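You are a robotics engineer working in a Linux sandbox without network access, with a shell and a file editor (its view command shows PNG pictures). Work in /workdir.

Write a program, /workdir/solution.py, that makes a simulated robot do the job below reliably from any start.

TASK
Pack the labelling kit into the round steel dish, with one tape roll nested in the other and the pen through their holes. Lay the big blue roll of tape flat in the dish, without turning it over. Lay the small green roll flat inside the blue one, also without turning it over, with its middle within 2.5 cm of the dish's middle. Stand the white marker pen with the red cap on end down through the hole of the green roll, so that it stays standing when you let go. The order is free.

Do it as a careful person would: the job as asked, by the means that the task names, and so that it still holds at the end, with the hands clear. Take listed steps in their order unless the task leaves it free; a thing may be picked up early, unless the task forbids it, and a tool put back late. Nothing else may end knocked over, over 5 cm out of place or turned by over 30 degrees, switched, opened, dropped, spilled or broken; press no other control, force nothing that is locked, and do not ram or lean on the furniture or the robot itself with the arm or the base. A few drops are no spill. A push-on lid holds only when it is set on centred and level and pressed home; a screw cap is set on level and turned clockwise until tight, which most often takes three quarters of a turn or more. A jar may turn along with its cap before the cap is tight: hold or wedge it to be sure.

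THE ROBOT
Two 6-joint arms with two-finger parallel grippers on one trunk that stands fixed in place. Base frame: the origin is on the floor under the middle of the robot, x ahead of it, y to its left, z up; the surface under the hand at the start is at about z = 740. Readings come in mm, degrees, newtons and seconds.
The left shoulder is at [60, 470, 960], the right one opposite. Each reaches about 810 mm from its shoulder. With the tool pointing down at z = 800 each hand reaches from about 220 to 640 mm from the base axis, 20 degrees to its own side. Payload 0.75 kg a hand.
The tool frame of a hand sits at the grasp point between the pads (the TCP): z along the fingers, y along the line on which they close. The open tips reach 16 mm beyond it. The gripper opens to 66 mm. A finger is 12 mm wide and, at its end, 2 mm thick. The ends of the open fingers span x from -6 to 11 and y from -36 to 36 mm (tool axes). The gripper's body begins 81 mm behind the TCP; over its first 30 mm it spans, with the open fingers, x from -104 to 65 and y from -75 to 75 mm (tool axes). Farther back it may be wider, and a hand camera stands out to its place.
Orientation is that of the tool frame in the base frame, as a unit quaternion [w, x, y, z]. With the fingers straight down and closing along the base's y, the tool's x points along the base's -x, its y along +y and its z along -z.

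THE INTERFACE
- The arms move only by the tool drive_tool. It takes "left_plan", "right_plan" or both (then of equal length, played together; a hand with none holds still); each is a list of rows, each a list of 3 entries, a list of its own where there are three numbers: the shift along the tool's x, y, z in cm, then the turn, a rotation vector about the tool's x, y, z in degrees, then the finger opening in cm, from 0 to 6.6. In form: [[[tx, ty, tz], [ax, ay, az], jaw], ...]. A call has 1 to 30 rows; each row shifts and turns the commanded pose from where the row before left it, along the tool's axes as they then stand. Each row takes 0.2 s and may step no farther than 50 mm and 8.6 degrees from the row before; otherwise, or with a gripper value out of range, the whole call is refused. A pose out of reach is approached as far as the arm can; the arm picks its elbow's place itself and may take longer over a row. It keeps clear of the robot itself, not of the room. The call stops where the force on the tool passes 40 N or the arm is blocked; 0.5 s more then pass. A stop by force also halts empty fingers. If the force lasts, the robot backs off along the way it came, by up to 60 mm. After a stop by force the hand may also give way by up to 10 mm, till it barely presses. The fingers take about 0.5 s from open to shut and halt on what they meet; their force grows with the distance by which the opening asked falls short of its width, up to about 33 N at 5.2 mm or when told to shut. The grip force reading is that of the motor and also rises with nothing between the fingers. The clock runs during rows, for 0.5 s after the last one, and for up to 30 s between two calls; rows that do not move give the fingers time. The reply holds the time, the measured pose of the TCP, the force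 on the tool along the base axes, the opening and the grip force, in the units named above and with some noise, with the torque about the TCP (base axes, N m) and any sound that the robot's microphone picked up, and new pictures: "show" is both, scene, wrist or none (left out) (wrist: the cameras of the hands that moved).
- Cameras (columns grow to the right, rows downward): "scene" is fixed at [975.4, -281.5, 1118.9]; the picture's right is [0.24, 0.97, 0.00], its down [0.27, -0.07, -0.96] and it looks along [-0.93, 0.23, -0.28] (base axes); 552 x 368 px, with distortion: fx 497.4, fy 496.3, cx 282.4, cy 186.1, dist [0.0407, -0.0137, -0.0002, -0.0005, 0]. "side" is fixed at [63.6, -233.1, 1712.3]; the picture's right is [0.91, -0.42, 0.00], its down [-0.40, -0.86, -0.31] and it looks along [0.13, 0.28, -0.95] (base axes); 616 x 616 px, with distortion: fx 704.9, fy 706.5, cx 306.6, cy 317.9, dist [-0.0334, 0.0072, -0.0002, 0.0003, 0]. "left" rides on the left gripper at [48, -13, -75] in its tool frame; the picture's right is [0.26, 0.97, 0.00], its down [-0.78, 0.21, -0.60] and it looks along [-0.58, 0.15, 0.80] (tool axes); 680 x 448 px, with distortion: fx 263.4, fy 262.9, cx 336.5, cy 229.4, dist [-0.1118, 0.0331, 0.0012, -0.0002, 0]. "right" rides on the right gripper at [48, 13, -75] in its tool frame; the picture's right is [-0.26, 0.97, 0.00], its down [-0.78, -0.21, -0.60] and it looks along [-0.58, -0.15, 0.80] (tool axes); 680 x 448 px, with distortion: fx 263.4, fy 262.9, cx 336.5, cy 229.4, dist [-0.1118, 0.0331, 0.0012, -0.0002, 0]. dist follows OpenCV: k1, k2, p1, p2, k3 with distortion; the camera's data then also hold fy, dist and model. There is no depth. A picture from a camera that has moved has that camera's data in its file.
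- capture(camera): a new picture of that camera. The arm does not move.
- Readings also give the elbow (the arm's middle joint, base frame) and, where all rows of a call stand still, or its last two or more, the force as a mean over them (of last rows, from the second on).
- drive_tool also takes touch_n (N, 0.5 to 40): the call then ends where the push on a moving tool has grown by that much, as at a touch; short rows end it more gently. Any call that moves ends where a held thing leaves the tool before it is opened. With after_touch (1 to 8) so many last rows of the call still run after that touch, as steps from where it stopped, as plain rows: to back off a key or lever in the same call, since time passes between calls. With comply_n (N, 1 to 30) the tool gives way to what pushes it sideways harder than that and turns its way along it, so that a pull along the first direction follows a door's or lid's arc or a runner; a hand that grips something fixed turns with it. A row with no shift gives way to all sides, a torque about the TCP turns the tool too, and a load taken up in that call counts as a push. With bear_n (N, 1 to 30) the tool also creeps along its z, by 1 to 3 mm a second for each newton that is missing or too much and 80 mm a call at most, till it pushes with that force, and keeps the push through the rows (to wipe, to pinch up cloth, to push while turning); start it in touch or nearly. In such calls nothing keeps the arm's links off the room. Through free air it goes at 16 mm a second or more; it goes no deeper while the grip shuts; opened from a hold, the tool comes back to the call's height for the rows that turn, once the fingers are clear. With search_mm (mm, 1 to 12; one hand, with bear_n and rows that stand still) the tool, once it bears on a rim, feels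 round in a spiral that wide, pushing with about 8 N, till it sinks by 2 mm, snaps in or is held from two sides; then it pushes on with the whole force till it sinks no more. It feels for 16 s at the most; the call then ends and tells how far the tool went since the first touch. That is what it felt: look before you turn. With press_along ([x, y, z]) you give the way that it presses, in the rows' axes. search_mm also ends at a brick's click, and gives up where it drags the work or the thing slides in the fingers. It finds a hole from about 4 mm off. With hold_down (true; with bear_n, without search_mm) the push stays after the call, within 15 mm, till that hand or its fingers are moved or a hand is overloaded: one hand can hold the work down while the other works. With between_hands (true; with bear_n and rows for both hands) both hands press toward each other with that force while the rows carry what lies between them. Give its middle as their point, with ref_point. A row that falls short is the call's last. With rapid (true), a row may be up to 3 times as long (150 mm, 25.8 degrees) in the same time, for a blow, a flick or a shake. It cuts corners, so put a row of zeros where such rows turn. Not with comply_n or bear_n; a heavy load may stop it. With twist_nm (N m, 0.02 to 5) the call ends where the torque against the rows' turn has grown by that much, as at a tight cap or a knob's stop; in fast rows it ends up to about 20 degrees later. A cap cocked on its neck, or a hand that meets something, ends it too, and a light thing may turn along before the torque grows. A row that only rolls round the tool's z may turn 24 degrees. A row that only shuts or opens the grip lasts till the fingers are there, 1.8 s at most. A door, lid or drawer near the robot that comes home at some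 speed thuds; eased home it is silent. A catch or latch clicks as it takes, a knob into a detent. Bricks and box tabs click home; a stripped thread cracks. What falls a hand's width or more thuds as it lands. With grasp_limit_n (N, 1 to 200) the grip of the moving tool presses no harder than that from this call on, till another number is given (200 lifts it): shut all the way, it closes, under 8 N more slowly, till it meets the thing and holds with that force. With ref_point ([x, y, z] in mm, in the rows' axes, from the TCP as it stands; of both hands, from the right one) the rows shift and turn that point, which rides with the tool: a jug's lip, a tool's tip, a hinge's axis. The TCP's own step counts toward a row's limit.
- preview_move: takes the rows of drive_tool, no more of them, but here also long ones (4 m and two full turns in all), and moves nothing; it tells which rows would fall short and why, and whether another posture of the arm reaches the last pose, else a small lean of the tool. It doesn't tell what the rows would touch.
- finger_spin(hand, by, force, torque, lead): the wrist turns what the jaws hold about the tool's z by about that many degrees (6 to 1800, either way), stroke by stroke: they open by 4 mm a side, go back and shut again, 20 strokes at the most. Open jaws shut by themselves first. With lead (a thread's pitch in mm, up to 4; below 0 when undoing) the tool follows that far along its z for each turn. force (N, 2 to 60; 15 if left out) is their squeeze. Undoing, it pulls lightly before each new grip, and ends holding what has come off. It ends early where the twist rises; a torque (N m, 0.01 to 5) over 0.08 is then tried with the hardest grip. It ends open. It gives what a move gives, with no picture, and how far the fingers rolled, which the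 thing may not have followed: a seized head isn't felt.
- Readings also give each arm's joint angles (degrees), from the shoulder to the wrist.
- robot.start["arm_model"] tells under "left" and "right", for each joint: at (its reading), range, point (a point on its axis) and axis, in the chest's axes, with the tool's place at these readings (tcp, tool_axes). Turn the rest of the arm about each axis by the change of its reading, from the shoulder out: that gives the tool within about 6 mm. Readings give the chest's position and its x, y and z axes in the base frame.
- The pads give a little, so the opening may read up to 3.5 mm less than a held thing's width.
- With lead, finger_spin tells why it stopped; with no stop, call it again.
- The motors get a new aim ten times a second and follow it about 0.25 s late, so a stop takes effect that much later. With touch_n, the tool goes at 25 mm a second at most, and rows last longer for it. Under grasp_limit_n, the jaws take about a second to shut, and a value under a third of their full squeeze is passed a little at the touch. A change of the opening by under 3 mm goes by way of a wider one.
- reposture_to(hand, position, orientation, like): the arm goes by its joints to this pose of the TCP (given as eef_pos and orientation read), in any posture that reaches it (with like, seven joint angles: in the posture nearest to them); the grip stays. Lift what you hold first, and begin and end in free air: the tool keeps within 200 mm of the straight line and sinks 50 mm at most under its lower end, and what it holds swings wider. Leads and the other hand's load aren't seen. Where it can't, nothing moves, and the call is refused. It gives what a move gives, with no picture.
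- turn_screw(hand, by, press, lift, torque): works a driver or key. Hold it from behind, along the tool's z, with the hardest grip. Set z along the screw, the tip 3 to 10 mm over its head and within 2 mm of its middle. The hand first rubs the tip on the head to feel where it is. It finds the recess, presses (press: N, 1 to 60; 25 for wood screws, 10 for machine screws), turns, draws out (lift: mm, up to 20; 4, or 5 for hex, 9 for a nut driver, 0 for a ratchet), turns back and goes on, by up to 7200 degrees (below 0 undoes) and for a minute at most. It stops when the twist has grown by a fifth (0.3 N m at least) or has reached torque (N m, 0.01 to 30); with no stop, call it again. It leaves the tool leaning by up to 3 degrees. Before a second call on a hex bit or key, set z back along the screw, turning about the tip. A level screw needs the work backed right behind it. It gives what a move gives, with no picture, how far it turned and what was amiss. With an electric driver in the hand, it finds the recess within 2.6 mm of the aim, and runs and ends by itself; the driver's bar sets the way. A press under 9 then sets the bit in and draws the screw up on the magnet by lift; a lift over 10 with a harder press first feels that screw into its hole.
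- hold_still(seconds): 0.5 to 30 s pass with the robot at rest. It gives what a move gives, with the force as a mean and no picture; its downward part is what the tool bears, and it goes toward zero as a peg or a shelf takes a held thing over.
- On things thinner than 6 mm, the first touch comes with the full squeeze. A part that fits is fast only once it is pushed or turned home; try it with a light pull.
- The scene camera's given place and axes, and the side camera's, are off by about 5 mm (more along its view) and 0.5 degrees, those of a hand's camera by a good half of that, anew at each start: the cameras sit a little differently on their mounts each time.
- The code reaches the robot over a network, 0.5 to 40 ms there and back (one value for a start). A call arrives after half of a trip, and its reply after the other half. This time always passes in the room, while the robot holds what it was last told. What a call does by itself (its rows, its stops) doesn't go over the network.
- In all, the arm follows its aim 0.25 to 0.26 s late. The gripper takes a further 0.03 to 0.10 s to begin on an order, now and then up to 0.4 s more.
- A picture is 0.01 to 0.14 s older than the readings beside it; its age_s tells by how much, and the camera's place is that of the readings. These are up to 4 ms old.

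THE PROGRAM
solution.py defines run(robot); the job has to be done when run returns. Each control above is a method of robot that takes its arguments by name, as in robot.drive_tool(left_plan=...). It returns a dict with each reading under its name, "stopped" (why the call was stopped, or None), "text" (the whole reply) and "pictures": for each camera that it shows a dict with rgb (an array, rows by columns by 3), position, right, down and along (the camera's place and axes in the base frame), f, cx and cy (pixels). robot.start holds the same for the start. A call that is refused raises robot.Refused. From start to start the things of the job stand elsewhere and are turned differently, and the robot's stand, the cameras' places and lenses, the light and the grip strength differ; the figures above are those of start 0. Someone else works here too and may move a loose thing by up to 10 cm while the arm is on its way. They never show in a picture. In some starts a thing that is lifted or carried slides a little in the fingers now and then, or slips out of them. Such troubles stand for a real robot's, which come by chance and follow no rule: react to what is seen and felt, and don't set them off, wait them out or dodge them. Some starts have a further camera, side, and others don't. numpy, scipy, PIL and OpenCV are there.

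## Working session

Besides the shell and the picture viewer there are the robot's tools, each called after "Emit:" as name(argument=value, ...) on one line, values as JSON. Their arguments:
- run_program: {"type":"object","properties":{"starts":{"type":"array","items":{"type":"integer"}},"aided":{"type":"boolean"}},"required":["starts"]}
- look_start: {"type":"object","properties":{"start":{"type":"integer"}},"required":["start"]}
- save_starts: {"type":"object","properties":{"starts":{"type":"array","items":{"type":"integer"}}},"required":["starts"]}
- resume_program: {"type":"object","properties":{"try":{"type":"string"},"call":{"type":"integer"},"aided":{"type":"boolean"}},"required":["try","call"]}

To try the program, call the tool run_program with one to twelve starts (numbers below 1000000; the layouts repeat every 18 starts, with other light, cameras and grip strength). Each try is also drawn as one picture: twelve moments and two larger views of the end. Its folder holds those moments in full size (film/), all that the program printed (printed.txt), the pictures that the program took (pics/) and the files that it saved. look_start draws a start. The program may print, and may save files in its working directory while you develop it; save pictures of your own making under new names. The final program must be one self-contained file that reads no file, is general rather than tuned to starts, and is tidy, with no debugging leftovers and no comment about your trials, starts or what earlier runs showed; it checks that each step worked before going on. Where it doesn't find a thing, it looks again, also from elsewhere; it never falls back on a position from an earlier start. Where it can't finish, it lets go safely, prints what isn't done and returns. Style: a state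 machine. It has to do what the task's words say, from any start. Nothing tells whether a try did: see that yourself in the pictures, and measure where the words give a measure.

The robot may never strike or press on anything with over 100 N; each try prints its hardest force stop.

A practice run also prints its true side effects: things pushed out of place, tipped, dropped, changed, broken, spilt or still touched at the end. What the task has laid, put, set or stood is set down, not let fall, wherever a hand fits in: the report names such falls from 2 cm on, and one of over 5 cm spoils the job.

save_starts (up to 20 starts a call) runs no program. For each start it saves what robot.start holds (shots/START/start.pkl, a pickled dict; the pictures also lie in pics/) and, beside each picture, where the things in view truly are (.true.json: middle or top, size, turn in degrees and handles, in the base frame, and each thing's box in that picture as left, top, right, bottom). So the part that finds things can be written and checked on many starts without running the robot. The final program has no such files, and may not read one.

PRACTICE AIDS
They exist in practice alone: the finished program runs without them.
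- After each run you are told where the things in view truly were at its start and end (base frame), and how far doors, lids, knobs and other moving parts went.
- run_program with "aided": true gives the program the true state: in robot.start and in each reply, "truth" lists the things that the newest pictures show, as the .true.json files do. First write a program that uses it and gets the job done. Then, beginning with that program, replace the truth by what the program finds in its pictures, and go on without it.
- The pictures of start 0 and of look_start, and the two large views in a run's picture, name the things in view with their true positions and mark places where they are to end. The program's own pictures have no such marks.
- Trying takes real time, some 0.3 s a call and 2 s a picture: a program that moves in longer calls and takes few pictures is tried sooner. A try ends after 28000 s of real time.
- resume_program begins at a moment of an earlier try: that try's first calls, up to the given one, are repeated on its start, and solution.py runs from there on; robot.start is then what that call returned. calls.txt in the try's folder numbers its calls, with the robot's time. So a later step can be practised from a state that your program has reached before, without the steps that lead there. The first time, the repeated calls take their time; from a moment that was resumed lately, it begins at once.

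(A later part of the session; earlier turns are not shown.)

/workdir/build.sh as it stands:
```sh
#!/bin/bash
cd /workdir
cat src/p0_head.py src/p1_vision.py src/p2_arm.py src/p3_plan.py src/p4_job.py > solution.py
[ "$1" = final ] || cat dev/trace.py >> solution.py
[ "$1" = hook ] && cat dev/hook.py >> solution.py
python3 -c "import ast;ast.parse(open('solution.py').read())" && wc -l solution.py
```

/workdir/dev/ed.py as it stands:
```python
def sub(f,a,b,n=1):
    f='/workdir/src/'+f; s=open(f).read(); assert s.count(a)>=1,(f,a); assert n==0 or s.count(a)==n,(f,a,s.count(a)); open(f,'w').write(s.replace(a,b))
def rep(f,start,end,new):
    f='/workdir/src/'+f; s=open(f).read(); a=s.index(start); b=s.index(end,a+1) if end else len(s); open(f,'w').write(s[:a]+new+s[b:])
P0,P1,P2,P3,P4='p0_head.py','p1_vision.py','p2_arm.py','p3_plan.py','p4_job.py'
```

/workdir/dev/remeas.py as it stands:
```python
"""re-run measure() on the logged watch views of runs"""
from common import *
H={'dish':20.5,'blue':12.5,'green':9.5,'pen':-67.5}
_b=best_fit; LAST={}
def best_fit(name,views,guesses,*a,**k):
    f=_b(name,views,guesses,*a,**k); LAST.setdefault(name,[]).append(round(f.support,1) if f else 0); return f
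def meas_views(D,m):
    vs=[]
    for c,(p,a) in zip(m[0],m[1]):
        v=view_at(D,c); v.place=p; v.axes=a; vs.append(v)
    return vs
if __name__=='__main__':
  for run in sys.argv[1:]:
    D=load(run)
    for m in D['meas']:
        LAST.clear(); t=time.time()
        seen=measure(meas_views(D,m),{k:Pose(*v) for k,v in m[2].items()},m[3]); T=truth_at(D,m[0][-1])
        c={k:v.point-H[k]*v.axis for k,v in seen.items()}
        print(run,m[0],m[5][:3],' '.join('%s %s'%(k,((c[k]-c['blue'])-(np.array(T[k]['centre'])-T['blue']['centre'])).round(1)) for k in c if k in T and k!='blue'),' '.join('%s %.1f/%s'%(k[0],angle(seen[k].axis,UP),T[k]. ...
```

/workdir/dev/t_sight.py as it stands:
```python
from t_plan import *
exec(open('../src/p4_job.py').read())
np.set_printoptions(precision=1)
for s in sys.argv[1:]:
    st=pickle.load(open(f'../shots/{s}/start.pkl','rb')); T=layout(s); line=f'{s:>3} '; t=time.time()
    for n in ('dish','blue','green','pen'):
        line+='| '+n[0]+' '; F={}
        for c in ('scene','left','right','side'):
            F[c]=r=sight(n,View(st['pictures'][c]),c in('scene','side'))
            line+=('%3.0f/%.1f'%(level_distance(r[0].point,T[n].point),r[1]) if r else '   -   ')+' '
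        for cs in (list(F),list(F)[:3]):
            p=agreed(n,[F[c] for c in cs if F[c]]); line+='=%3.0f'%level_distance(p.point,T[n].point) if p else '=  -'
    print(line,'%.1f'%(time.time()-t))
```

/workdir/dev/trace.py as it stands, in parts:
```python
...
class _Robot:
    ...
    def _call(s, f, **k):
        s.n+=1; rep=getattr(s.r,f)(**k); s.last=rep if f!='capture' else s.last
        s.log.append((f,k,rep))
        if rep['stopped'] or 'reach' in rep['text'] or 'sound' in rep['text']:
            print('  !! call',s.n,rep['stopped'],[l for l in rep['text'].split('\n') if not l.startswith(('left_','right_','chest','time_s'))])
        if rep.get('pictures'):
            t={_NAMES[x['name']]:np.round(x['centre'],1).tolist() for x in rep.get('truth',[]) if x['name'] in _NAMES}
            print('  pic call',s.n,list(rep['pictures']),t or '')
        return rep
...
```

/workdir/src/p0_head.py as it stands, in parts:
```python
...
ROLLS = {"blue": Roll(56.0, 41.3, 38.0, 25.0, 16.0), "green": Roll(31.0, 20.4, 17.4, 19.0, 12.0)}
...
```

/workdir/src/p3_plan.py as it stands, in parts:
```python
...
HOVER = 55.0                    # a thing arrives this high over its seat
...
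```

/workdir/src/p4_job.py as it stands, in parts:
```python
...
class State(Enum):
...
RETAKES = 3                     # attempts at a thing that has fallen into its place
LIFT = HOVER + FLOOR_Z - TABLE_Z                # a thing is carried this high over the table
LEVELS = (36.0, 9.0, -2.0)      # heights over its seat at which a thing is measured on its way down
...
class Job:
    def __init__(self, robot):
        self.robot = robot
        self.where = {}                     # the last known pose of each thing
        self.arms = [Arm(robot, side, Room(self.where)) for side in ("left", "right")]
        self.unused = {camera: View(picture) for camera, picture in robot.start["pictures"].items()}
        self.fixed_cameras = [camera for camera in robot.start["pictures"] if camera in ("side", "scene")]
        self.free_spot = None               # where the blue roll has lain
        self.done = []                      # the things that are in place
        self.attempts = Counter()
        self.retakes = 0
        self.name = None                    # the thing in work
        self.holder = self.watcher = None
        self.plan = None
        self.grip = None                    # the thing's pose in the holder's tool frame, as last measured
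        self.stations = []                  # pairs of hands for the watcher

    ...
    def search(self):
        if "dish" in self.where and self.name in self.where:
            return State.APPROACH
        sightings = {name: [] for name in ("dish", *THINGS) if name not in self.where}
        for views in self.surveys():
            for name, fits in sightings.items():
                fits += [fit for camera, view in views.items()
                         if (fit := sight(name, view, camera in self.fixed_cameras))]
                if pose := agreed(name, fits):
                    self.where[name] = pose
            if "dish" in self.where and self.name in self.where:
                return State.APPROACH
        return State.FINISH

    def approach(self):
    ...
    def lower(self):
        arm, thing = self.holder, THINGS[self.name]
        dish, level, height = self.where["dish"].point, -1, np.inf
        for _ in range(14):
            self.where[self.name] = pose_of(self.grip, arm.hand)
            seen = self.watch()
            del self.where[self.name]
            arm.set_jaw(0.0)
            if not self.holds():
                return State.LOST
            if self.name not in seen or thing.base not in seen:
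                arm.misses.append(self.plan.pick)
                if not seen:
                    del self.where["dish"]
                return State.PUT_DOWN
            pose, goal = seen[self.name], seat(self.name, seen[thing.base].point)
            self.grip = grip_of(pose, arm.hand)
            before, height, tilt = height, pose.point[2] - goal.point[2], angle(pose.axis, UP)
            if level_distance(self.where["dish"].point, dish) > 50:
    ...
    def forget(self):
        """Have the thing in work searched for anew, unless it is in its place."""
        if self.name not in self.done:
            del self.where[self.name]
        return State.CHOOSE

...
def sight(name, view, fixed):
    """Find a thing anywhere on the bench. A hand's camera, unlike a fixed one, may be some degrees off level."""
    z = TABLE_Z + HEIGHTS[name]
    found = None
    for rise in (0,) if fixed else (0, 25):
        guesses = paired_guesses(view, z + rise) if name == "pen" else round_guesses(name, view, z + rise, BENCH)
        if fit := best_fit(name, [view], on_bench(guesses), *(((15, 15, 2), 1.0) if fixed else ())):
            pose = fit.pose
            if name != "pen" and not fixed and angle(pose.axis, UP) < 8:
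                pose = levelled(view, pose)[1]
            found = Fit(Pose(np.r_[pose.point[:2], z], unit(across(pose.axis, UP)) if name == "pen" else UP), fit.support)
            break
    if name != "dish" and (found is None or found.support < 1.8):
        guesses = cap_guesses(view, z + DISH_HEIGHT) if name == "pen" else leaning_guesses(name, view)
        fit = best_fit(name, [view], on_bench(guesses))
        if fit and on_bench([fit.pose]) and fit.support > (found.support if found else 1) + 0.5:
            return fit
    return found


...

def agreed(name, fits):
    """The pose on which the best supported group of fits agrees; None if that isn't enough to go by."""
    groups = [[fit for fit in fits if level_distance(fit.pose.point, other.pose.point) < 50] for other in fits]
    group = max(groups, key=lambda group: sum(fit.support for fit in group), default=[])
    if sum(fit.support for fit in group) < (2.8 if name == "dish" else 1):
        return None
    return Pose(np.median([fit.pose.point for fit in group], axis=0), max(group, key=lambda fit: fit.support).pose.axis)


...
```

```bash
cd /workdir/dev; python3 t_sight.py 0 1 2 3 4 5 6 7 8 9 10 11 12 13 14 15 16 17 > /tmp/a.txt & python3 t_sight.py $(seq 100 117) > /tmp/b.txt; wait; cat /tmp/a.txt /tmp/b.txt
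```

```text
  0 | d   9/1.9  13/1.4    -      7/2.2 =  9= 11| b  11/3.0   5/3.3    -      6/2.8 =  6=  4| g  10/2.7    -       -      8/3.3 =  9= 10| p  11/2.1   8/2.9    -      6/2.9 =  8=  8 1.6
  1 | d   8/2.1  20/1.6  10/2.3   8/2.0 =  3=  6| b   6/2.5   1/3.3  19/1.0   7/3.3 =  2=  1| g  10/1.5  23/1.9   5/3.3   8/3.3 =  6=  9| p   4/2.0  28/3.0    -      8/3.0 =  4= 15 1.5
  2 | d  10/2.3   8/1.4    -      2/2.3 =  7=  9| b   9/3.3  11/3.3    -      2/3.3 =  9= 10| g   9/2.4    -      5/3.3   2/3.3 =  5=  7| p  10/2.4  26/2.7    -      3/3.0 =  9= 18 1.3
  3 | d   5/1.9   9/2.0   9/2.3   7/2.1 =  7=  9| b   4/3.3  11/3.3    -      6/3.3 =  4=  7| g   7/3.0  12/3.3   7/3.3   6/2.6 =  2=  7| p   3/2.0  26/2.8  18/2.6   5/2.6 =  3=  3 1.3
  4 | d  24/1.8  17/1.7   9/2.2   3/1.9 =  6=  9| b  28/3.1   6/3.3   9/1.4   4/3.3 =  7=  9| g  22/3.3    -      4/3.3   2/3.3 =  4= 13| p  25/2.6   8/3.0   8/2.5   5/2.4 =  7=  8 1.4
  5 | d   1/1.9  17/2.0  10/2.2   7/2.1 =  6=  9| b   3/3.2   3/3.3    -      9/2.8 =  1=  3| g   3/1.6    -     15/3.3   8/3.3 =  8=  8| p   3/2.8  29/2.2    -      9/2.4 =  3= 16 1.9
  6 | d  10/2.1    -      3/1.4   6/1.8 =  5=  5| b    -      7/2.9    -      5/3.0 =  5=  7| g   9/2.6    -      2/3.3   5/3.2 =  5=  3| p  17/2.5   9/3.0    -      7/3.0 =  7=  7 1.8
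  7 | d  28/1.6  12/1.8    -      9/2.4 =  9= 16| b    -     17/3.3    -     10/1.9 = 10= 17| g  20/2.3  21/2.2   1/3.3  10/3.3 =  9=  9| p  75/1.9  23/2.8  16/2.8  10/2.6 = 16= 15 1.6
  8 | d  25/1.9   8/1.6 459/1.0   6/2.2 =  6= 11| b  36/1.2   7/3.3    -      7/2.6 =  6= 16| g  12/3.1    -      5/3.3   7/3.2 =  5=  6| p  93/1.7  27/3.0   9/2.9   7/2.2 =  9= 18 1.9
  9 | d  19/2.0   7/1.8  19/2.1   1/1.8 =  2=  5| b  10/3.0  20/3.3    -      2/2.1 =  2= 11| g  25/1.9  26/3.3   5/3.3   0/2.9 =  2=  3| p  17/2.2   1/3.0    -      1/3.0 =  1=  9 1.1
 10 | d   9/2.0  14/1.3    -      4/2.1 =  8= 11| b   6/3.3  14/3.3    -      4/3.3 =  3=  4| g   8/2.2  25/1.3   3/3.3   4/3.3 =  3=  3| p   8/1.9  26/2.7  25/2.0   5/3.0 =  4=  5 1.8
 11 | d  12/1.7  10/2.2  20/1.6   4/2.0 =  7= 12| b  13/2.3   9/3.3    -      4/3.0 =  3=  4| g   9/2.9    -     14/2.7   3/2.8 =  3=  3| p 388/1.8  12/2.7  21/2.3    -    =  4=  4 2.1
 12 | d  54/1.2   6/2.1    -     10/2.2 =  5= 30| b   5/2.3   4/3.1    -      9/2.2 =  4=  3| g   4/3.2   1/3.3  21/3.3  10/3.3 =  3=  1| p 338/1.5   7/3.0  38/1.6  19/1.7 = 10= 22 2.2
 13 | d   1/2.2  14/1.9   5/2.1   3/2.3 =  1=  1| b   1/2.7   6/3.3    -      4/3.0 =  1=  2| g   3/2.5    -      2/3.3   2/3.3 =  2=  2| p   2/2.4  12/3.0  12/1.9   5/2.8 =  6=  8 1.3
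 14 | d  11/2.3  11/1.9  13/2.2   0/2.2 =  4=  9| b   8/3.2   1/3.3   4/2.9   1/3.3 =  1=  1| g  12/2.5  10/2.8   9/3.3   1/3.3 =  1=  4| p  11/2.0  21/2.2  24/2.2   1/2.9 =  3=  6 1.8
 15 | d   4/1.9    -       -      3/2.3 =  2=  -| b   5/3.3  10/1.3    -      4/3.3 =  3=  6| g   5/2.5    -     13/3.3   2/3.3 =  5=  8| p   4/2.4   5/3.0   3/2.8   4/3.0 =  0=  3 1.7
 16 | d  20/2.0   7/1.7    -      6/2.2 =  5= 10| b  18/3.3  11/3.3    -      6/2.5 =  5=  4| g  17/3.3    -      2/3.3   6/3.3 =  5=  9| p  17/2.2  13/2.5    -       -    = 14= 14 1.8
 17 | d  20/2.1  39/1.3   4/1.5   5/1.3 =  2=  5| b  13/2.2   4/3.3   1/3.3   5/2.5 =  2=  4| g  19/2.7   4/3.3   7/3.1   4/3.1 =  3=  4| p    -      6/1.6  18/1.5   5/3.0 =  5=  7 1.8
100 | d   7/2.3  20/1.4    -      1/2.1 =  1=  8| b   7/3.3  10/3.3    -      1/3.3 =  6=  9| g   9/2.6  16/2.0   1/3.3   1/2.8 =  5=  9| p  13/1.6  21/1.6  21/1.7   2/3.0 =  7= 13 2.5
101 | d   6/2.2   6/2.4  25/1.8   7/2.4 =  6=  6| b   8/2.7   9/1.7    -       -    =  8=  8| g   5/3.3    -      6/3.0    -    =  4=  4| p   7/2.6  11/3.0  14/2.8   9/2.8 =  8=  7 3.1
102 | d   9/2.0   8/1.8  43/1.6   6/2.1 =  7=  9| b  18/1.9   3/2.9  60/1.5   6/3.0 = 10= 18| g   7/3.3   1/3.2  14/3.3   6/3.3 =  3=  7| p  11/1.8  11/2.0  44/1.2    -    = 13= 13 1.5
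103 | d   4/2.0   9/2.1   6/2.1   4/2.1 =  1=  5| b   2/2.7   6/3.3    -      5/3.2 =  1=  2| g   7/2.5    -      8/3.3   4/3.3 =  6=  5| p   3/2.6  13/3.0  10/1.9   6/2.8 =  7=  9 1.3
104 | d  25/1.7  11/1.8  16/1.7   4/2.2 =  8= 12| b  17/3.3   9/3.3    -      5/3.3 =  8= 13| g  24/2.4   1/3.2   8/3.3   4/3.3 =  2=  1| p  46/1.7  28/2.0    -      4/2.9 = 15= 34 1.9
105 | d   4/1.7   7/1.8  30/1.6   4/2.1 =  2=  4| b   6/1.8   6/3.3    -      4/3.2 =  4=  3| g   5/2.8   8/3.3  14/3.3   4/3.3 =  5=  8| p 103/1.7  10/2.9   0/2.6   6/2.9 =  0=  5 1.5
106 | d  14/1.6   4/1.6    -      4/1.9 =  2=  5| b  25/1.6   6/3.2    -      3/3.3 =  5= 11| g   9/2.0    -      4/3.3   5/3.3 =  3=  3| p  58/1.8  12/2.6    -      3/2.2 =  5= 12 1.9
107 | d  22/1.7   3/2.1   2/1.9   4/1.9 =  2=  3| b  17/2.0   4/3.3    -      3/3.3 =  3=  9| g  38/1.2  11/1.8   2/3.3   3/3.3 =  1=  2| p  14/2.0  10/2.4  13/2.7   4/2.6 =  6=  8 1.4
108 | d  10/2.4  16/1.3    -      1/2.1 =  9= 12| b   9/3.3   4/3.3    -      2/1.7 =  2=  3| g  10/2.5    -       -      0/2.8 =  5= 10| p   8/2.2   5/2.4    -      2/2.2 =  2=  3 1.6
109 | d  11/2.4   4/2.0  31/1.9   6/2.2 =  2=  3| b  11/3.1   4/3.3    -      6/3.3 =  3=  4| g   9/2.7  34/1.9  10/3.3   6/3.3 =  5=  9| p   9/2.4  27/3.0    -      8/3.0 =  9= 17 1.0
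110 | d  64/1.0  11/1.4    -      6/2.1 =  3=  -| b  17/1.8  11/3.3    -      7/3.3 =  7=  7| g   7/2.5    -       -      5/3.2 =  6=  7| p  16/2.1  24/3.0    -      7/2.8 =  7=  5 1.4
111 | d  10/2.2  10/2.0  10/2.2   4/2.3 =  4=  5| b   9/3.3   7/3.3    -      6/3.3 =  6=  1| g   8/2.9   4/3.3  10/3.3   5/3.1 =  5=  9| p   7/2.8  24/2.6  23/2.2   7/2.6 =  5=  3 1.2
112 | d  16/2.0  17/1.7   9/2.1   5/2.2 =  7=  9| b  21/2.7  10/3.3  12/1.3   6/3.3 =  6= 10| g  14/3.0    -     10/3.3   4/3.3 =  2=  8| p  21/1.7   7/3.0   7/2.3   7/2.9 =  1=  5 1.9
113 | d  13/1.7  28/1.8  13/2.2   3/2.1 =  6= 13| b   6/3.1   5/2.8    -      2/1.8 =  3=  4| g  23/1.4    -     16/3.3   4/1.9 = 16= 20| p   9/2.8  17/2.4    -      3/2.4 =  3=  9 1.9
114 | d   3/2.1    -     10/1.5   6/1.9 =  5=  6| b   3/2.4   7/2.1    -      4/2.5 =  4=  4| g   2/2.8   1/3.3   6/3.3   6/2.8 =  2=  2| p   3/2.6  14/3.0    -      6/2.6 =  3=  6 1.1
115 | d   8/2.0   7/1.8    -      5/2.0 =  5=  2| b  10/3.0   9/3.3    -      6/3.3 =  6=  6| g   7/2.6  23/1.6   5/3.3   6/3.3 =  5=  5| p  81/1.7  19/2.7  16/2.8   6/1.9 =  8= 13 1.6
116 | d   8/2.0   4/1.8    -      1/2.2 =  1=  4| b  13/1.0  17/3.3    -      0/3.3 =  0=  6| g   4/2.8    -      2/3.3   0/2.1 =  1=  1| p  75/2.1  26/3.0   6/2.8   2/2.6 =  6= 15 1.9
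117 | d   4/2.2    -       -      1/1.9 =  2=  -| b   6/1.7  14/3.3    -      1/2.0 =  5=  9| g   4/2.4    -       -      1/2.8 =  1=  4| p   4/2.5   8/3.0    -      2/3.0 =  2=  3 2.1
```

```bash
cd /workdir/dev; python3 - <<'E'
from ed import *
sub(P4,'''    if name != "dish" and (found is None or found.support < 1.8):''','''    if (name in ROLLS or name == "pen" and not fixed) and (found is None or found.support < 1.8):''')
sub(P4,'''                if pose := agreed(name, fits):
                    self.where[name] = pose
            if "dish" in self.where and self.name in self.where:
                return State.APPROACH
        return State.FINISH
''','''                if pose := agreed(name, fits, EVIDENCE[name] + self.doubts[name]):
                    self.where[name] = pose
            if "dish" in self.where and self.name in self.where:
                return State.APPROACH
        return State.SEARCH if self.doubts.pop(self.name, 0) else State.FINISH
''')
sub(P4,'''            del self.where[self.name]
        return State.CHOOSE

''','''            del self.where[self.name]
            self.doubts[self.name] += 2
        return State.CHOOSE

''')
sub(P4,'"""Have the thing in work searched for anew, unless it is in its place."""','"""Have the thing in work searched for anew, and more thoroughly, unless it is in its place."""')
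sub(P4,"        self.retakes = 0\n        self.name = None ","        self.retakes = 0\n        self.doubts = Counter()             # how much more evidence than usual a sighting needs\n        self.name = None ")
sub(P4,"def agreed(name, fits):","def agreed(fits, evidence):")
sub(P4,"agreed(name, fits, EVIDENCE","agreed(fits, EVIDENCE")
sub(P4,'(2.8 if name == "dish" else 1)','evidence')
sub(P4,"LIFT = HOVER",'EVIDENCE = {"dish": 2.8, "blue": 1.0, "green": 1.0, "pen": 1.0}          # the support that a search asks for\nLIFT = HOVER')
E
sed -i 's/agreed(n,\[F\[c\] for c in cs if F\[c\]\])/agreed([F[c] for c in cs if F[c]],EVIDENCE[n])/' t_sight.py; cd ..; ./build.sh hook; cd dev; python3 remeas.py 013_start12 013_start16 | cut -c1-150 | awk 'NR%2==0'
```

```text
1337 solution.py
013_start12 [18, 20] LOW dish [0.1 0.1 0.1] b 0.6/0 d 0.0/0 {} 0.4
013_start12 [28, 30] LOW dish [-0.9  0.  -0.5] b 0.5/0 d 0.0/0 {} 0.5
013_start12 [52, 54] LOW dish [ 0.3 -0.7 -0.8] green [ 0.3 -0.9 -0.2] b 0.0/0 d 0.2/0 g 6.3/7 {} 1.1
013_start12 [62, 64] LOW dish [ 0.4 -0.6 -0.6] green [ 0.4 -0.4 -0.5] b 0.0/0 d 0.3/0 g 0.5/1 {} 1.2
013_start12 [72, 74] LOW dish [ 0.1 -0.7 -0.9] green [ 0.1 -0.  -0.1] b 0.0/0 d 0.2/0 g 0.6/0 {} 0.8
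013_start12 [120, 122] LOW dish [-0.9  0.4 -1.2] pen [ 0.9  0.6 -0.6] green [-0.8 -0.1 -0.1] b 0.0/0 d 0.3/0 p 2.1/91 g 0.6/0 {} 2.1
013_start12 [130, 132] LOW dish [-0.8  0.3 -1.1] pen [ 1.1 -0.8 -1.1] green [-0.8 -0.1 -0.2] b 0.0/0 d 0.1/0 p 0.5/89 g 0.3/0 {} 2.2
013_start12 [145, 147] INS dish [-0.8  0.3 -1. ] pen [ 1.7 -1.   0.3] green [-0.7  0.  -0.3] b 0.0/0 d 0.2/0 p 0.3/90 g 0.4/0 {} 1.8
013_start16 [18, 20] LOW dish [0.3 0.3 0.2] b 0.5/0 d 0.0/0 {} 0.5
013_start16 [28, 30] LOW dish [ 0.3  0.1 -0. ] b 0.6/0 d 0.0/0 {} 0.5
013_start16 [51, 53] LOW dish [-0.5 -0.7 -1.4] green [ 0.4  0.2 -1.6] b 0.0/0 d 0.1/0 g 2.4/2 {} 0.6
013_start16 [61, 63] LOW dish [-0.4 -0.8 -1.7] green [ 0.   0.9 -0.4] b 0.0/0 d 0.5/0 g 2.0/1 {} 0.7
013_start16 [71, 73] LOW dish [-0.3 -0.8 -1.9] green [ 0.7 -0.4 -0.9] b 0.0/0 d 0.5/0 g 1.2/0 {} 0.7
013_start16 [85, 87] INS dish [-0.8 -1.1 -1.4] green [ 0.   0.5 -0.2] b 0.0/0 d 0.5/0 g 1.2/0 {} 0.7
013_start16 [104, 106] LOW dish [-0.1 -0.1 -0.3] pen [ 0.9  0.1 -0.7] green [-0.1  0.5 -0. ] b 0.0/0 d 0.2/0 p 0.5/89 g 0.1/0 {} 1.8
013_start16 [114, 116] LOW dish [-0.2  0.2 -0.6] pen [ 0.8 -0.  -0.2] green [-0.1  0.5  0. ] b 0.0/0 d 0.2/0 p 0.2/89 g 0.1/0 {} 2.1
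013_start16 [129, 131] INS dish [-0.2 -0.1 -0.3] pen [ 1.2 -0.5  0.2] green [-0.   0.5  0.1] b 0.0/0 d 0.2/0 p 0.5/90 g 0.1/0 {} 1.7
```

Emit:
run_program(starts=[20,22,23,24,25], aided=true)

```text
start 20: the program ran to its end; ended at 623 s after 311 calls; force stops 1, the hardest at 40 N; side effects: none; picture: runs/015_start20/film.png
truly, at the start (base frame, mm): masking tape middle [274.0, 166.0, 752.0], turned -123.0 degrees; steel parts dish middle [280.0, -60.0, 761.0], turned 100.0 degrees; insulating tape middle [348.0, -201.0, 749.0], turned 31.0 degrees; parts dish top [280.0, -60.0, 754.0], turned 100.0 degrees; marker pen middle [392.0, 174.0, 749.0], turned 100.0 degrees; dial cord pulley middle [447.0, 165.0, 756.0], turned to 0.0 degrees (shut 0.0, open 360.0); three pulley bracket middle [455.0, 162.0, 753.0], turned -90.0 degrees; dial cord pulley middle [457.0, 183.0, 744.0], turned to -0.0 degrees (shut 0.0, open 360.0); sorting tray middle [478.0, -85.0, 750.0], turned -90.0 degrees; snapped dial cord middle [497.0, 204.0, 751.0]; 7 mm pan head screw middle [442.0, 277.0, 742.0], turned -39.0 degrees; 7 mm pan head screw middle [448.0, 278.0, 742.0], turned -36.0 degrees; 5 mm pan head screw middle [454.0, 275.0, 742.0], turned 119.0 degrees; 5 mm pan head screw middle [447.0, 285.0, 742.0], turned -8.0 degrees; 5 mm pan head screw middle [454.0, 281.0, 742.0], turned 174.0 degrees; 5 mm pan head screw middle [442.0, 289.0, 742.0], turned 93.0 degrees
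truly, at the end (base frame, mm): masking tape middle [274.0, -74.0, 766.0], turned -90.0 degrees; steel parts dish middle [272.0, -78.0, 761.0], turned 87.0 degrees; insulating tape middle [275.0, -67.0, 763.0], turned 8.0 degrees; parts dish top [272.0, -78.0, 754.0], turned 87.0 degrees; marker pen middle [276.0, -68.0, 821.0], turned 113.0 degrees; pulled tone knob middle [465.0, -405.0, 749.0], turned -10.0 degrees; pulled tuning knob middle [480.0, -350.0, 749.0], turned -90.0 degrees; 5 mm pan head screw middle [470.0, 245.0, 742.0], turned 107.0 degrees; pulled tone knob middle [515.0, -395.0, 749.0], turned -50.0 degrees; dial cord pulley middle [447.0, 165.0, 756.0], turned to 0.0 degrees (shut 0.0, open 360.0); dial cord pulley middle [457.0, 183.0, 744.0], turned to -0.0 degrees (shut 0.0, open 360.0); sponge middle [420.0, -570.0, 756.0]; dial cord pulley middle [456.0, 167.0, 747.0], turned to -0.0 degrees (shut 0.0, open 360.0); snapped dial cord middle [497.0, 204.0, 751.0]; three pulley bracket middle [455.0, 162.0, 753.0], turned -90.0 degrees; tuner circuit board middle [580.0, -275.0, 749.0], turned -82.0 degrees
truly, parts that move: dial cord pulley turns from 0 (shut) to 360 (open) degrees: 0 at the start, 0 to 0 on the way, 0 at the end; dial cord pulley turns from 0 (shut) to 360 (open) degrees: -0 at the start, -0 to -0 on the way, -0 at the end; dial cord pulley turns from 0 (shut) to 360 (open) degrees: -0 at the start, -0 to -0 on the way, -0 at the end; dial cord pulley turns from 0 (shut) to 360 (open) degrees: -0 at the start, -0 to -0 on the way, 0 at the end; dial cord pulley turns from 0 (shut) to 360 (open) degrees: -0 at the start, -0 to -0 on the way, -0 at the end; dial cord pulley turns from 0 (shut) to 360 (open) degrees: -0 at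 the start, -0 to -0 on the way, -0 at the end
cho sea app gra car low los ins cho app gra car low rel ins cho app gra car low rel ins cho app gra car low rel ins cho sea app gra bac cho sea app cho sea app gra car los ins cho sea app gra car low rel ins cho sea app gra car los cho sea app gra bac cho sea app gra put cho sea app gra car low rel ins cho fin res
  !! HOOK drop blue low 0.8 call 17 [253. -26. 820.]
  !! HOOK drop green carry 0.87 call 185 [308. -91. 833.]
  !! HOOK drop pen carry 0.64 call 241 [342.  61. 854.]
  !! call 247 None ["left hand out of reach, approached as far as the arm can: row 6 (row 6: the arm would meet the robot's body; short by 10.0 mm and 1.0 degrees)", "left joints allow a turn about the tool's z of: [0.0, -40.0]"]
  !! call 263 stopped in row 1 (left hand): the force on the tool passed its limit at 40 N (the readings are from after the stop); the commanded pose is now the measured one ["left joints allow a turn about the tool's z of: [30.0, -310.0]", 'stops so far: 1, the hardest at 40 N', 'stopped in row 1 (left hand): the force on the tool passed its limit at 40 N (the readings are from after the stop); the commanded pose is now the measured one']
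RESULT ['blue', 'green', 'pen'] {'blue': 1, 'green': 4, 'pen': 4} calls 311 t 623.1 shift [array([ 1.7,  1.6, -2.2]), array([-1.4,  0.4, -1.4])]

start 22: the program ran to its end; ended at 550 s after 278 calls; force stops 0; side effects: masking tape was dropped, not set down; masking tape was let fall 5 cm into its place; picture: runs/015_start22/film.png
truly, at the start (base frame, mm): masking tape middle [292.0, 201.0, 752.0], turned -7.0 degrees; steel parts dish middle [278.0, -24.0, 761.0], turned -90.0 degrees; insulating tape middle [260.0, -154.0, 749.0], turned -58.0 degrees; parts dish top [278.0, -24.0, 754.0], turned -90.0 degrees; marker pen middle [382.0, 179.0, 749.0], turned 88.0 degrees; dial cord pulley middle [447.0, 165.0, 756.0], turned to 0.0 degrees (shut 0.0, open 360.0); three pulley bracket middle [455.0, 162.0, 753.0], turned -90.0 degrees; dial cord pulley middle [457.0, 183.0, 744.0], turned to -0.0 degrees (shut 0.0, open 360.0); snapped dial cord middle [497.0, 204.0, 751.0]; sorting tray middle [478.0, -85.0, 750.0], turned -90.0 degrees; 7 mm pan head screw middle [477.0, 246.0, 742.0], turned 147.0 degrees; 7 mm pan head screw middle [442.0, 277.0, 742.0], turned -39.0 degrees; 7 mm pan head screw middle [448.0, 278.0, 742.0], turned -36.0 degrees; 5 mm pan head screw middle [454.0, 275.0, 742.0], turned 119.0 degrees; 5 mm pan head screw middle [447.0, 285.0, 742.0], turned -8.0 degrees; 5 mm pan head screw middle [453.0, 281.0, 742.0], turned 174.0 degrees
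truly, at the end (base frame, mm): masking tape middle [279.0, -26.0, 766.0], turned 24.0 degrees; steel parts dish middle [278.0, -24.0, 761.0], turned -90.0 degrees; insulating tape middle [279.0, -18.0, 763.0], turned -127.0 degrees; parts dish top [278.0, -24.0, 754.0], turned -90.0 degrees; marker pen middle [277.0, -15.0, 821.0], turned -104.0 degrees; pulled tone knob middle [465.0, -405.0, 749.0], turned -10.0 degrees; pulled tuning knob middle [480.0, -350.0, 749.0], turned -90.0 degrees; pulled tone knob middle [515.0, -395.0, 749.0], turned -50.0 degrees; dial cord pulley middle [447.0, 165.0, 756.0], turned to 0.0 degrees (shut 0.0, open 360.0); dial cord pulley middle [457.0, 183.0, 744.0], turned to -0.0 degrees (shut 0.0, open 360.0); 6 mm pan head screw middle [489.0, 219.0, 742.0], turned -65.0 degrees; 5 mm pan head screw middle [486.0, 213.0, 742.0], turned -81.0 degrees; 5 mm pan head screw middle [494.0, 221.0, 742.0], turned 14.0 degrees; dial cord pulley middle [456.0, 168.0, 747.0], turned to -0.0 degrees (shut 0.0, open 360.0); sponge middle [420.0, -570.0, 756.0]; snapped dial cord middle [497.0, 204.0, 751.0]
truly, parts that move: dial cord pulley turns from 0 (shut) to 360 (open) degrees: 0 at the start, 0 to 0 on the way, 0 at the end; dial cord pulley turns from 0 (shut) to 360 (open) degrees: -0 at the start, -0 to -0 on the way, -0 at the end; dial cord pulley turns from 0 (shut) to 360 (open) degrees: 0 at the start, 0 to 0 on the way, 0 at the end; dial cord pulley turns from 0 (shut) to 360 (open) degrees: -0 at the start, -0 to -0 on the way, -0 at the end; receiver tuning knob turns from 0 (shut) to 270 (open) degrees: 0 at the start, 0 to 0 on the way, 0 at the end; dial cord pulley turns from 0 (shut) to 360 (open) degrees: -0 at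 the start, -0 to -0 on the way, -0 at the end
cho sea app gra car low los ins cho app gra car low rel ins cho app gra car low rel ins cho app gra car low rel ins cho sea app gra car los ins cho sea app gra car low rel ins cho sea app gra car low rel ins cho fin res
  !! HOOK drop blue hover 1.0 call 16 [256.  22. 831.]
  !! HOOK drop green carry 0.64 call 151 [267. -97. 830.]
  !! HOOK drop pen low 0.5 call 219 [282. -11. 883.]
RESULT ['blue', 'green', 'pen'] {'blue': 1, 'green': 2, 'pen': 1} calls 278 t 550.0 shift [array([-2.7,  0.9,  3.1]), array([-1.4, -2. ,  5.1])]

start 23: the program ran to its end; ended at 616 s after 298 calls; force stops 0; side effects: none; picture: runs/015_start23/film.png
truly, at the start (base frame, mm): masking tape middle [375.0, 267.0, 752.0], turned -72.0 degrees; steel parts dish middle [394.0, 28.0, 761.0], turned 86.0 degrees; insulating tape middle [532.0, -227.0, 749.0], turned 150.0 degrees; parts dish top [394.0, 28.0, 754.0], turned 86.0 degrees; marker pen middle [536.0, 189.0, 749.0], turned -113.0 degrees; sorting tray middle [628.0, -35.0, 750.0], turned -90.0 degrees; dial cord pulley middle [597.0, 215.0, 756.0], turned to 0.0 degrees (shut 0.0, open 360.0); pulled tuning knob middle [630.0, -300.0, 749.0], turned -90.0 degrees; three pulley bracket middle [605.0, 212.0, 753.0], turned -90.0 degrees; dial cord pulley middle [607.0, 233.0, 744.0], turned to -0.0 degrees (shut 0.0, open 360.0); pulled tone knob middle [615.0, -355.0, 749.0], turned -10.0 degrees
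truly, at the end (base frame, mm): masking tape middle [390.0, 30.0, 766.0], turned 154.0 degrees; steel parts dish middle [394.0, 28.0, 761.0], turned 87.0 degrees; insulating tape middle [394.0, 24.0, 763.0], turned 152.0 degrees; parts dish top [394.0, 28.0, 754.0], turned 87.0 degrees; marker pen middle [397.0, 20.0, 821.0], turned 100.0 degrees; sponge middle [570.0, -520.0, 756.0]; pulled tone knob middle [615.0, -355.0, 749.0], turned -10.0 degrees; dial cord pulley middle [597.0, 215.0, 756.0], turned to 0.0 degrees (shut 0.0, open 360.0); dial cord pulley middle [620.0, 422.0, 749.0], turned to -0.0 degrees (shut 0.0, open 360.0); pulled tuning knob middle [630.0, -300.0, 749.0], turned -90.0 degrees; dial cord pulley middle [607.0, 233.0, 744.0], turned to -0.0 degrees (shut 0.0, open 360.0); three pulley bracket middle [605.0, 212.0, 753.0], turned -90.0 degrees; two pulley bracket middle [630.0, 410.0, 746.0], turned -90.0 degrees; dial pointer carriage middle [638.0, 379.0, 747.0], turned -86.0 degrees; dial cord pulley middle [650.0, 401.0, 749.0], turned to -0.0 degrees (shut 0.0, open 360.0); snapped dial cord middle [647.0, 254.0, 751.0]
truly, parts that move: dial cord pulley turns from 0 (shut) to 360 (open) degrees: 0 at the start, 0 to 0 on the way, 0 at the end; dial cord pulley turns from 0 (shut) to 360 (open) degrees: -0 at the start, -0 to -0 on the way, -0 at the end; dial cord pulley turns from 0 (shut) to 360 (open) degrees: -0 at the start, -0 to -0 on the way, -0 at the end; dial cord pulley turns from 0 (shut) to 360 (open) degrees: 0 at the start, 0 to 0 on the way, 0 at the end; dial cord pulley turns from 0 (shut) to 360 (open) degrees: -0 at the start, -0 to -0 on the way, -0 at the end; dial cord pulley turns from 0 (shut) to 360 (open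) degrees: -0 at the start, -0 to -0 on the way, -0 at the end
cho sea app gra car los ins cho sea app gra bac cho sea app cho sea app gra car low rel ins cho sea app gra car low los ins cho app gra car low rel ins cho app gra car low rel ins cho app gra car low rel ins cho sea app gra car los cho sea app gra put cho sea app gra car low rel ins cho fin res
  !! HOOK drop blue carry 0.88 call 11 [362.  94. 831.]
  !! HOOK drop green hover 0.86 call 92 [380.  36. 835.]
  !! HOOK drop pen carry 0.59 call 228 [463.  99. 858.]
RESULT ['blue', 'green', 'pen'] {'blue': 4, 'green': 1, 'pen': 3} calls 298 t 615.7 shift [array([ 3.7, -1.4, -0.1]), array([-0.5,  0.1,  3.2])]

start 24: the program ran to its end; ended at 556 s after 272 calls; force stops 0; side effects: insulating tape was let fall 4 cm into its place; picture: runs/015_start24/film.png
truly, at the start (base frame, mm): masking tape middle [459.0, 239.0, 752.0], turned 87.0 degrees; steel parts dish middle [468.0, -33.0, 761.0], turned -179.0 degrees; insulating tape middle [373.0, -167.0, 749.0], turned 28.0 degrees; parts dish top [468.0, -33.0, 754.0], turned -179.0 degrees; marker pen middle [564.0, 222.0, 749.0], turned 90.0 degrees; dial cord pulley middle [597.0, 215.0, 756.0], turned to 0.0 degrees (shut 0.0, open 360.0); three pulley bracket middle [605.0, 212.0, 753.0], turned -90.0 degrees; dial cord pulley middle [606.0, 217.0, 747.0], turned to -0.0 degrees (shut 0.0, open 360.0); dial cord pulley middle [607.0, 233.0, 744.0], turned to -0.0 degrees (shut 0.0, open 360.0); pulled tuning knob middle [630.0, -300.0, 749.0], turned -90.0 degrees; 7 mm pan head screw middle [592.0, 327.0, 742.0], turned -39.0 degrees; 7 mm pan head screw middle [598.0, 328.0, 742.0], turned -36.0 degrees; sorting tray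 middle [628.0, -35.0, 750.0], turned -90.0 degrees; pulled tone knob middle [615.0, -355.0, 749.0], turned -10.0 degrees; snapped dial cord middle [647.0, 254.0, 751.0]; split washer middle [629.0, 284.0, 740.0], turned -28.0 degrees
truly, at the end (base frame, mm): masking tape middle [466.0, -30.0, 766.0], turned 111.0 degrees; steel parts dish middle [468.0, -34.0, 761.0], turned -179.0 degrees; insulating tape middle [469.0, -35.0, 763.0], turned -15.0 degrees; parts dish top [468.0, -34.0, 754.0], turned -179.0 degrees; marker pen middle [469.0, -37.0, 821.0], turned -45.0 degrees; 7 mm pan head screw middle [592.0, 327.0, 742.0], turned -39.0 degrees; 7 mm pan head screw middle [598.0, 328.0, 742.0], turned -36.0 degrees; sponge middle [570.0, -520.0, 756.0]; 12.2 mm crowned washer middle [607.0, 352.0, 743.0], turned -19.0 degrees; pulled tone knob middle [615.0, -355.0, 749.0], turned -10.0 degrees; dial cord pulley middle [597.0, 215.0, 756.0], turned to 0.0 degrees (shut 0.0, open 360.0); 13 mm flat washer middle [623.0, 329.0, 740.0], turned -39.0 degrees; pulled tuning knob middle [630.0, -300.0, 749.0], turned -90.0 degrees; dial cord pulley middle [607.0, 233.0, 744.0], turned to -0.0 degrees (shut 0.0, open 360.0); dial cord pulley middle [606.0, 217.0, 747.0], turned to -0.0 degrees (shut 0.0, open 360.0); three pulley bracket middle [605.0, 212.0, 753.0], turned -90.0 degrees
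truly, parts that move: dial cord pulley turns from 0 (shut) to 360 (open) degrees: 0 at the start, 0 to 0 on the way, 0 at the end; dial cord pulley turns from 0 (shut) to 360 (open) degrees: -0 at the start, -0 to -0 on the way, -0 at the end; dial cord pulley turns from 0 (shut) to 360 (open) degrees: -0 at the start, -0 to -0 on the way, -0 at the end; dial cord pulley turns from 0 (shut) to 360 (open) degrees: 0 at the start, 0 to 0 on the way, 0 at the end
cho sea app gra car low los ins cho app gra car low rel ins cho app gra car low rel ins cho app gra car low rel ins cho sea app gra car low los ins cho app gra bac cho app gra bac cho app gra bac cho sea app gra car los cho sea app gra car low rel ins cho fin res
  !! HOOK drop blue low 0.48 call 17 [424. -24. 826.]
  !! HOOK drop green low 0.8 call 172 [462. -56. 816.]
  !! HOOK drop pen carry 0.74 call 222 [489.  48. 876.]
RESULT ['blue', 'green', 'pen'] {'blue': 1, 'green': 1, 'pen': 2} calls 272 t 556.5 shift [array([-1.6, -0.5,  1.4]), array([ 0.6, -1. ,  1.1])]

start 25: the program ran to its end; ended at 542 s after 262 calls; force stops 0; side effects: none; picture: runs/015_start25/film.png
truly, at the start (base frame, mm): masking tape middle [250.0, 196.0, 752.0], turned -91.0 degrees; steel parts dish middle [271.0, -20.0, 761.0], turned 7.0 degrees; insulating tape middle [321.0, -229.0, 749.0], turned -106.0 degrees; parts dish top [271.0, -20.0, 754.0], turned 7.0 degrees; marker pen middle [399.0, 85.0, 749.0], turned -89.0 degrees; pulled tuning knob middle [480.0, -350.0, 749.0], turned -90.0 degrees; pulled tone knob middle [465.0, -405.0, 749.0], turned -10.0 degrees; tuner circuit board middle [580.0, -275.0, 749.0], turned -82.0 degrees; pulled tone knob middle [515.0, -395.0, 749.0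], turned -50.0 degrees; sorting tray middle [478.0, -85.0, 750.0], turned -90.0 degrees; dial cord pulley middle [447.0, 165.0, 756.0], turned to 0.0 degrees (shut 0.0, open 360.0); three pulley bracket middle [455.0, 162.0, 753.0], turned -90.0 degrees; dial cord pulley middle [456.0, 167.0, 747.0], turned to -0.0 degrees (shut 0.0, open 360.0); bath lid middle [650.0, -530.0, 871.0], turned -90.0 degrees; soldering iron rest middle [690.0, -180.0, 766.0], turned -10.0 degrees; snapped dial cord middle [497.0, 204.0, 751.0]
truly, at the end (base frame, mm): masking tape middle [275.0, -19.0, 766.0], turned -45.0 degrees; steel parts dish middle [272.0, -20.0, 761.0], turned 6.0 degrees; insulating tape middle [268.0, -17.0, 763.0], turned -171.0 degrees; parts dish top [272.0, -20.0, 754.0], turned 6.0 degrees; marker pen middle [270.0, -17.0, 821.0], turned 123.0 degrees; pulled tone knob middle [465.0, -405.0, 749.0], turned -10.0 degrees; pulled tuning knob middle [480.0, -350.0, 749.0], turned -90.0 degrees; pulled tone knob middle [515.0, -395.0, 749.0], turned -50.0 degrees; dial cord pulley middle [447.0, 165.0, 756.0], turned to 0.0 degrees (shut 0.0, open 360.0); dial cord pulley middle [456.0, 167.0, 747.0], turned to -0.0 degrees (shut 0.0, open 360.0); snapped dial cord middle [497.0, 204.0, 751.0]; sponge middle [420.0, -570.0, 756.0]; three pulley bracket middle [455.0, 162.0, 753.0], turned -90.0 degrees; tuner circuit board middle [580.0, -275.0, 749.0], turned -82.0 degrees; snapped dial cord middle [550.0, 202.0, 748.0]; sorting tray middle [478.0, -85.0, 750.0], turned -90.0 degrees
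truly, parts that move: dial cord pulley turns from 0 (shut) to 360 (open) degrees: 0 at the start, 0 to 0 on the way, 0 at the end; dial cord pulley turns from 0 (shut) to 360 (open) degrees: -0 at the start, -0 to -0 on the way, -0 at the end; bath start button slides from 0 (shut) to 2 (open) mm: -0 at the start, -0 to -0 on the way, -0 at the end; dial cord pulley turns from 0 (shut) to 360 (open) degrees: -0 at the start, -0 to -0 on the way, -0 at the end; dial cord pulley turns from 0 (shut) to 360 (open) degrees: 0 at the start, 0 to 0 on the way, 0 at the end; dial cord pulley turns from 0 (shut) to 360 (open) degrees: -0 at the start, -0 to -0 on the way, -0 at the end; receiver tuning knob turns from 0 (shut) to 270 (open) degrees: 0 at the start, 0 to 0 on the way, 0 at the end; receiver volume knob turns from 0 (shut) to 270 (open) degrees: 0 at the start, 0 to 0 on the way, 0 at the end
cho sea app gra car los ins cho app gra car low rel ins cho app gra car low rel ins cho app gra car low rel ins cho sea app gra car los ins cho sea app gra car low rel ins cho sea app gra car los ins cho sea app gra car low rel ins cho fin res
  !! HOOK drop blue carry 0.87 call 11 [257.  56. 832.]
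  !! HOOK drop green carry 0.8 call 148 [270. -96. 830.]
  !! HOOK drop pen carry 0.94 call 210 [272.   7. 892.]
RESULT ['blue', 'green', 'pen'] {'blue': 1, 'green': 2, 'pen': 2} calls 262 t 541.6 shift [array([-0.9,  0.4, -1.3]), array([-1.8,  0.2,  6.2])]
```

```bash
cd /workdir; echo "== 22 blue truth"; grep "pic call\|^[A-Z]" runs/015_start22/trace.txt | sed "s/, 'dish'.*//; s/\['.*'\] //" | awk '{k=$0; sub(/pic call [0-9]+/,"",k); if(k!=p)print; p=k}' | grep -v "^CHO\|^SEA" | tr -d '\n' | sed "s/  pic call/ /g; s/{'blue': //g; s/\.0//g; s/ t [0-9.]*/ /g; s/ call//g" | fold -w 220; echo; echo "== 20"; awk '/^LOST pen/{f=1} f{print} /^APPROACH pen call 26[5-9]/{exit}' runs/015_start20/trace.txt | grep -v "^CHOOSE\|where\|^SEARCH" | sed "s/'blue'.*'dish'/dish/; s/'green'.*'pen'/pen/" | cut -c1-140 | head -48
```

```text
== 22 blue truth
APPROACH blue 0   3 [292, 201, 752]GRASP blue 3   5 [292, 201, 752]CARRY blue 10 LOWER blue 11   13 [278, -21, 820]  15 [278, -21, 821]LOST blue 16 INSPECT blue 18   19 [276, -19, 766]APPROACH blue 21   23 [276, -19, 766
]GRASP blue 23   25 [276, -19, 766]CARRY blue 30 LOWER blue 31   33 [272, -28, 821]  35 [272, -28, 822]  38 [280, -24, 802]  43 [277, -23, 777]  45 [278, -22, 777]  48 [278, -23, 767]RELEASE blue 51 INSPECT blue 56   57 
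[278, -23, 766]APPROACH blue 59   63 [278, -23, 766]GRASP blue 63   65 [278, -23, 766]CARRY blue 70 LOWER blue 71   73 [278, -21, 819]  75 [278, -21, 820]  78 [278, -25, 802]  83 [278, -23, 775]  88 [277, -22, 767]  90 [
278, -22, 767]RELEASE blue 91 INSPECT blue 96   97 [278, -21, 766]APPROACH blue 99   103 [278, -21, 766]GRASP blue 103   105 [278, -21, 766]CARRY blue 110 LOWER blue 111   113 [281, -22, 820]  118 [278, -26, 800]  120 [2
78, -26, 801]  123 [279, -24, 776]  128 [278, -23, 767]RELEASE blue 131 INSPECT blue 136   137 [278, -23, 766]APPROACH green 139   143 [278, -23, 766]GRASP green 143   145 [278, -23, 766]CARRY green 150 LOST green 151 IN
SPECT green 153   155 [278, -23, 766]APPROACH green 157   161 [278, -23, 766]GRASP green 161   163 [278, -23, 766]CARRY green 168 LOWER green 169   171 [278, -23, 766]RELEASE green 194 INSPECT green 199   200 [279, -26, 
766]APPROACH pen 202   204 [279, -26, 766]GRASP pen 204   206 [279, -26, 766]CARRY pen 211 LOWER pen 213   215 [279, -26, 766]RELEASE pen 268 INSPECT pen 273   274 [279, -26, 766]FINISH None 276 RESULT 1, 'green': 2, 'pe
n': 1}s 278  shift [array([-2.7,  0.9,  3.1]), array([-1.4, -2. ,  5.1])]
== 20
LOST pen call 241 t 462.0
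  mv 242 l [342.  61. 924.] err [-1.7 -0.4 -2.1] [0.7 0.2 0.4] q [ 42.  17. 107.  59.  41.   0.] o 0.0 F [-3.  2. -4.] 
  mv 243 l [ 300.  350. 1000.] err [ 1.4 -0.5  4.1] [-0.3 -1.1  0.8] q [ 27. -17. 118.  -0.  77.  28.] o 65.9 F [ 5. -3.  4.] 
  pic call 244 ['scene'] {dish: [282.0, -61.0, 761.0], pen: [306.0, 35.0, 749.0]}
APPROACH pen call 244 t 467.4
  mv 245 l [209.  72. 840.] err [ 2.  -2.9  2.4] [-0.3 -0.6  0.3] q [ 80.  19. 113. -37.  40.  88.] o 65.9 F [-0.  1. -1.] 
  pic call 246 ['left'] {dish: [282.0, -61.0, 761.0], pen: [306.0, 35.0, 749.0]}
    fit pen 1 [351.9  -4.4 748.5] [-53.5  20.6   0.6] s2.4
GRASP pen call 246 t 472.6
  !! call 247 None ["left hand out of reach, approached as far as the arm can: row 6 (row 6: the arm would meet the robot's body; short by 1
  mv 247 l [251.  34. 796.] err [-3.8  3.4  7.1] [-0.2  0.6  0.6] q [ 77.  29. 107. -50.  35.  97.] o 32.6 F [-4. 11.  6.] EARLY
BACK_OFF pen call 247 t 475.2
  mv 249 l [213.  51. 863.] err [ 2.2 -0.2  0.4] [-0.1 -0.2  0.1] q [ 82.  19. 111. -44.  42.  92.] o 32.6 F [-0. -4. -1.] 
APPROACH pen call 249 t 478.0
  mv 250 l [233.  41. 866.] err [1.8 0.2 0.9] [-0.4 -0.2  0.1] q [69. 26. 91. -4. 59. 50.] o 65.9 F [-1.  4.  1.] 
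  pic call 251 ['left'] {dish: [282.0, -61.0, 761.0], pen: [306.0, 35.0, 749.0]}
    fit pen 1 [361.4  -6.  751.5] [-53.7  19.8  -1.4] s2.8
GRASP pen call 251 t 484.7
  mv 252 l [277.  25. 802.] err [ 1.7 -2.2  2.4] [-1.  -0.2 -0.1] q [ 68.  34.  92. -14.  45.  57.] o 32.6 F [-1.  4. -0.] 
  pic call 253 ['left'] {dish: [282.0, -61.0, 761.0], pen: [306.0, 35.0, 749.0]}
    fit pen 1 [360.4  -2.2 751.2] [-53.7  20.1  -1.1] s2.8
  mv 254 l [285.  26. 758.] err [ 4.7 -2.9  6.9] [-0.9 -0.7  0.1] q [ 67.  40.  91. -15.  40.  57.] o 32.3 F [-1.  8.  7.] 
  pic call 255 ['left'] {dish: [277.0, -61.0, 779.0], pen: [306.0, 35.0, 749.0]}
    fit pen 1 [361.8  -0.1 750.9] [-53.6  20.2  -1.4] s2.7
  mv 256 l [287.  28. 756.] err [ 2.5 -4.5  5.8] [-0.7 -0.4 -0.1] q [ 67.  40.  91. -15.  40.  57.] o 32.6 F [-1.  6.  2.] 
  mv 258 l [288.  24. 819.] err [-0.4  0.2 -6.9] [0.6 0.5 0.1] q [ 67.  34.  89. -12.  48.  54.] o 15.4 F [  6. -12.  -3.] 
PUT_DOWN pen call 258 t 496.5
  mv 259 l [288.  24. 842.] err [-0.6  2.9 -2.4] [0.5 0.1 0.2] q [ 67.  31.  89. -12.  52.  53.] o 15.4 F [-3.  6. -1.] 
  mv 261 l [285. 157. 826.] err [-0.9 -1.2  0.4] [-0.1  0.1 -0.3] q [  50.   24.  104.   11.   60. -137.] o 15.4 F [ 1. -1. -3.] 
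  mv 262 l [285. 157. 751.] err [-0.  -2.2  6.3] [-0.4 -0.1 -0.2] q [  50.   33.  106.   12.   49. -139.] o 15.4 F [-2.  4. 16.] 
  !! call 263 stopped in row 1 (left hand): the force on the tool passed its limit at 40 N (the readings are from after the stop); the comma
  mv 264 l [310. 157. 870.] err [1.4 0.1 4.4] [-0.2 -0.5  0.5] q [  47.   21.   98.    9.   69. -137.] o 32.6 F [ 2. -1. -0.] 
APPROACH pen call 264 t 512.4
  mv 266 l [297. 157. 873.] err [-3.4 -0.4  2.5] [ 0.1 -0.   0.1] q [45. 26. 93. 17. 80. 39.] o 65.6 F [-7.  6. -2.] 
  pic call 267 ['left'] {dish: [272.0, -78.0, 761.0], pen: [281.0, 167.0, 749.0]}
    fit pen 1 [212.9 149.4 746.4] [57.3  0.1 -0. ] s2.8
GRASP pen call 267 t 522.4
  mv 268 l [307. 150. 796.] err [-1.1 -0.5  0.1] [ 0.1 -0.1 -0. ] q [46. 33. 97. 14. 64. 38.] o 32.6 F [-3.  2. -1.] 
  pic call 269 ['left'] {dish: [272.0, -78.0, 761.0], pen: [281.0, 167.0, 749.0]}
    fit pen 1 [211.2 153.1 745.8] [57.3  0.2  0.7] s2.6
  mv 270 l [291. 153. 754.] err [ 0.9 -1.3  1.9] [-0.2 -0.5  0. ] q [ 48.  36. 101.  15.  55.  38.] o 32.6 F [ 8. -8. -2.] 
  pic call 271 ['left'] {dish: [272.0, -78.0, 761.0], pen: [281.0, 167.0, 749.0]}
    fit pen 1 [210.1 155.7 745.2] [57.3 -0.2  1.6] s1.7
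  mv 272 l [290. 156. 752.] err [ 1.8 -3.1  3.3] [-0.6 -0.4  0.3] q [ 48.  36. 102.  15.  54.  38.] o 32.6 F [0. 0. 0.] 
  mv 274 l [292. 152. 819.] err [-0.1 -0.5  1.3] [-0.2 -0.1 -0.1] q [ 48.  27. 101.  14.  63.  40.] o 15.7 F [-3.  4. -3.] 
CARRY pen call 274 t 534.4
  mv 276 l [297. -67. 889.] err [ 1.9 -1.1  0.2] [ 0.1 -0.4  0.2] q [  52.   37.   97.  108.   47. -135.] o 15.7 F [ 2. -4. -1.] 
LOWER pen call 276 t 542.3
```

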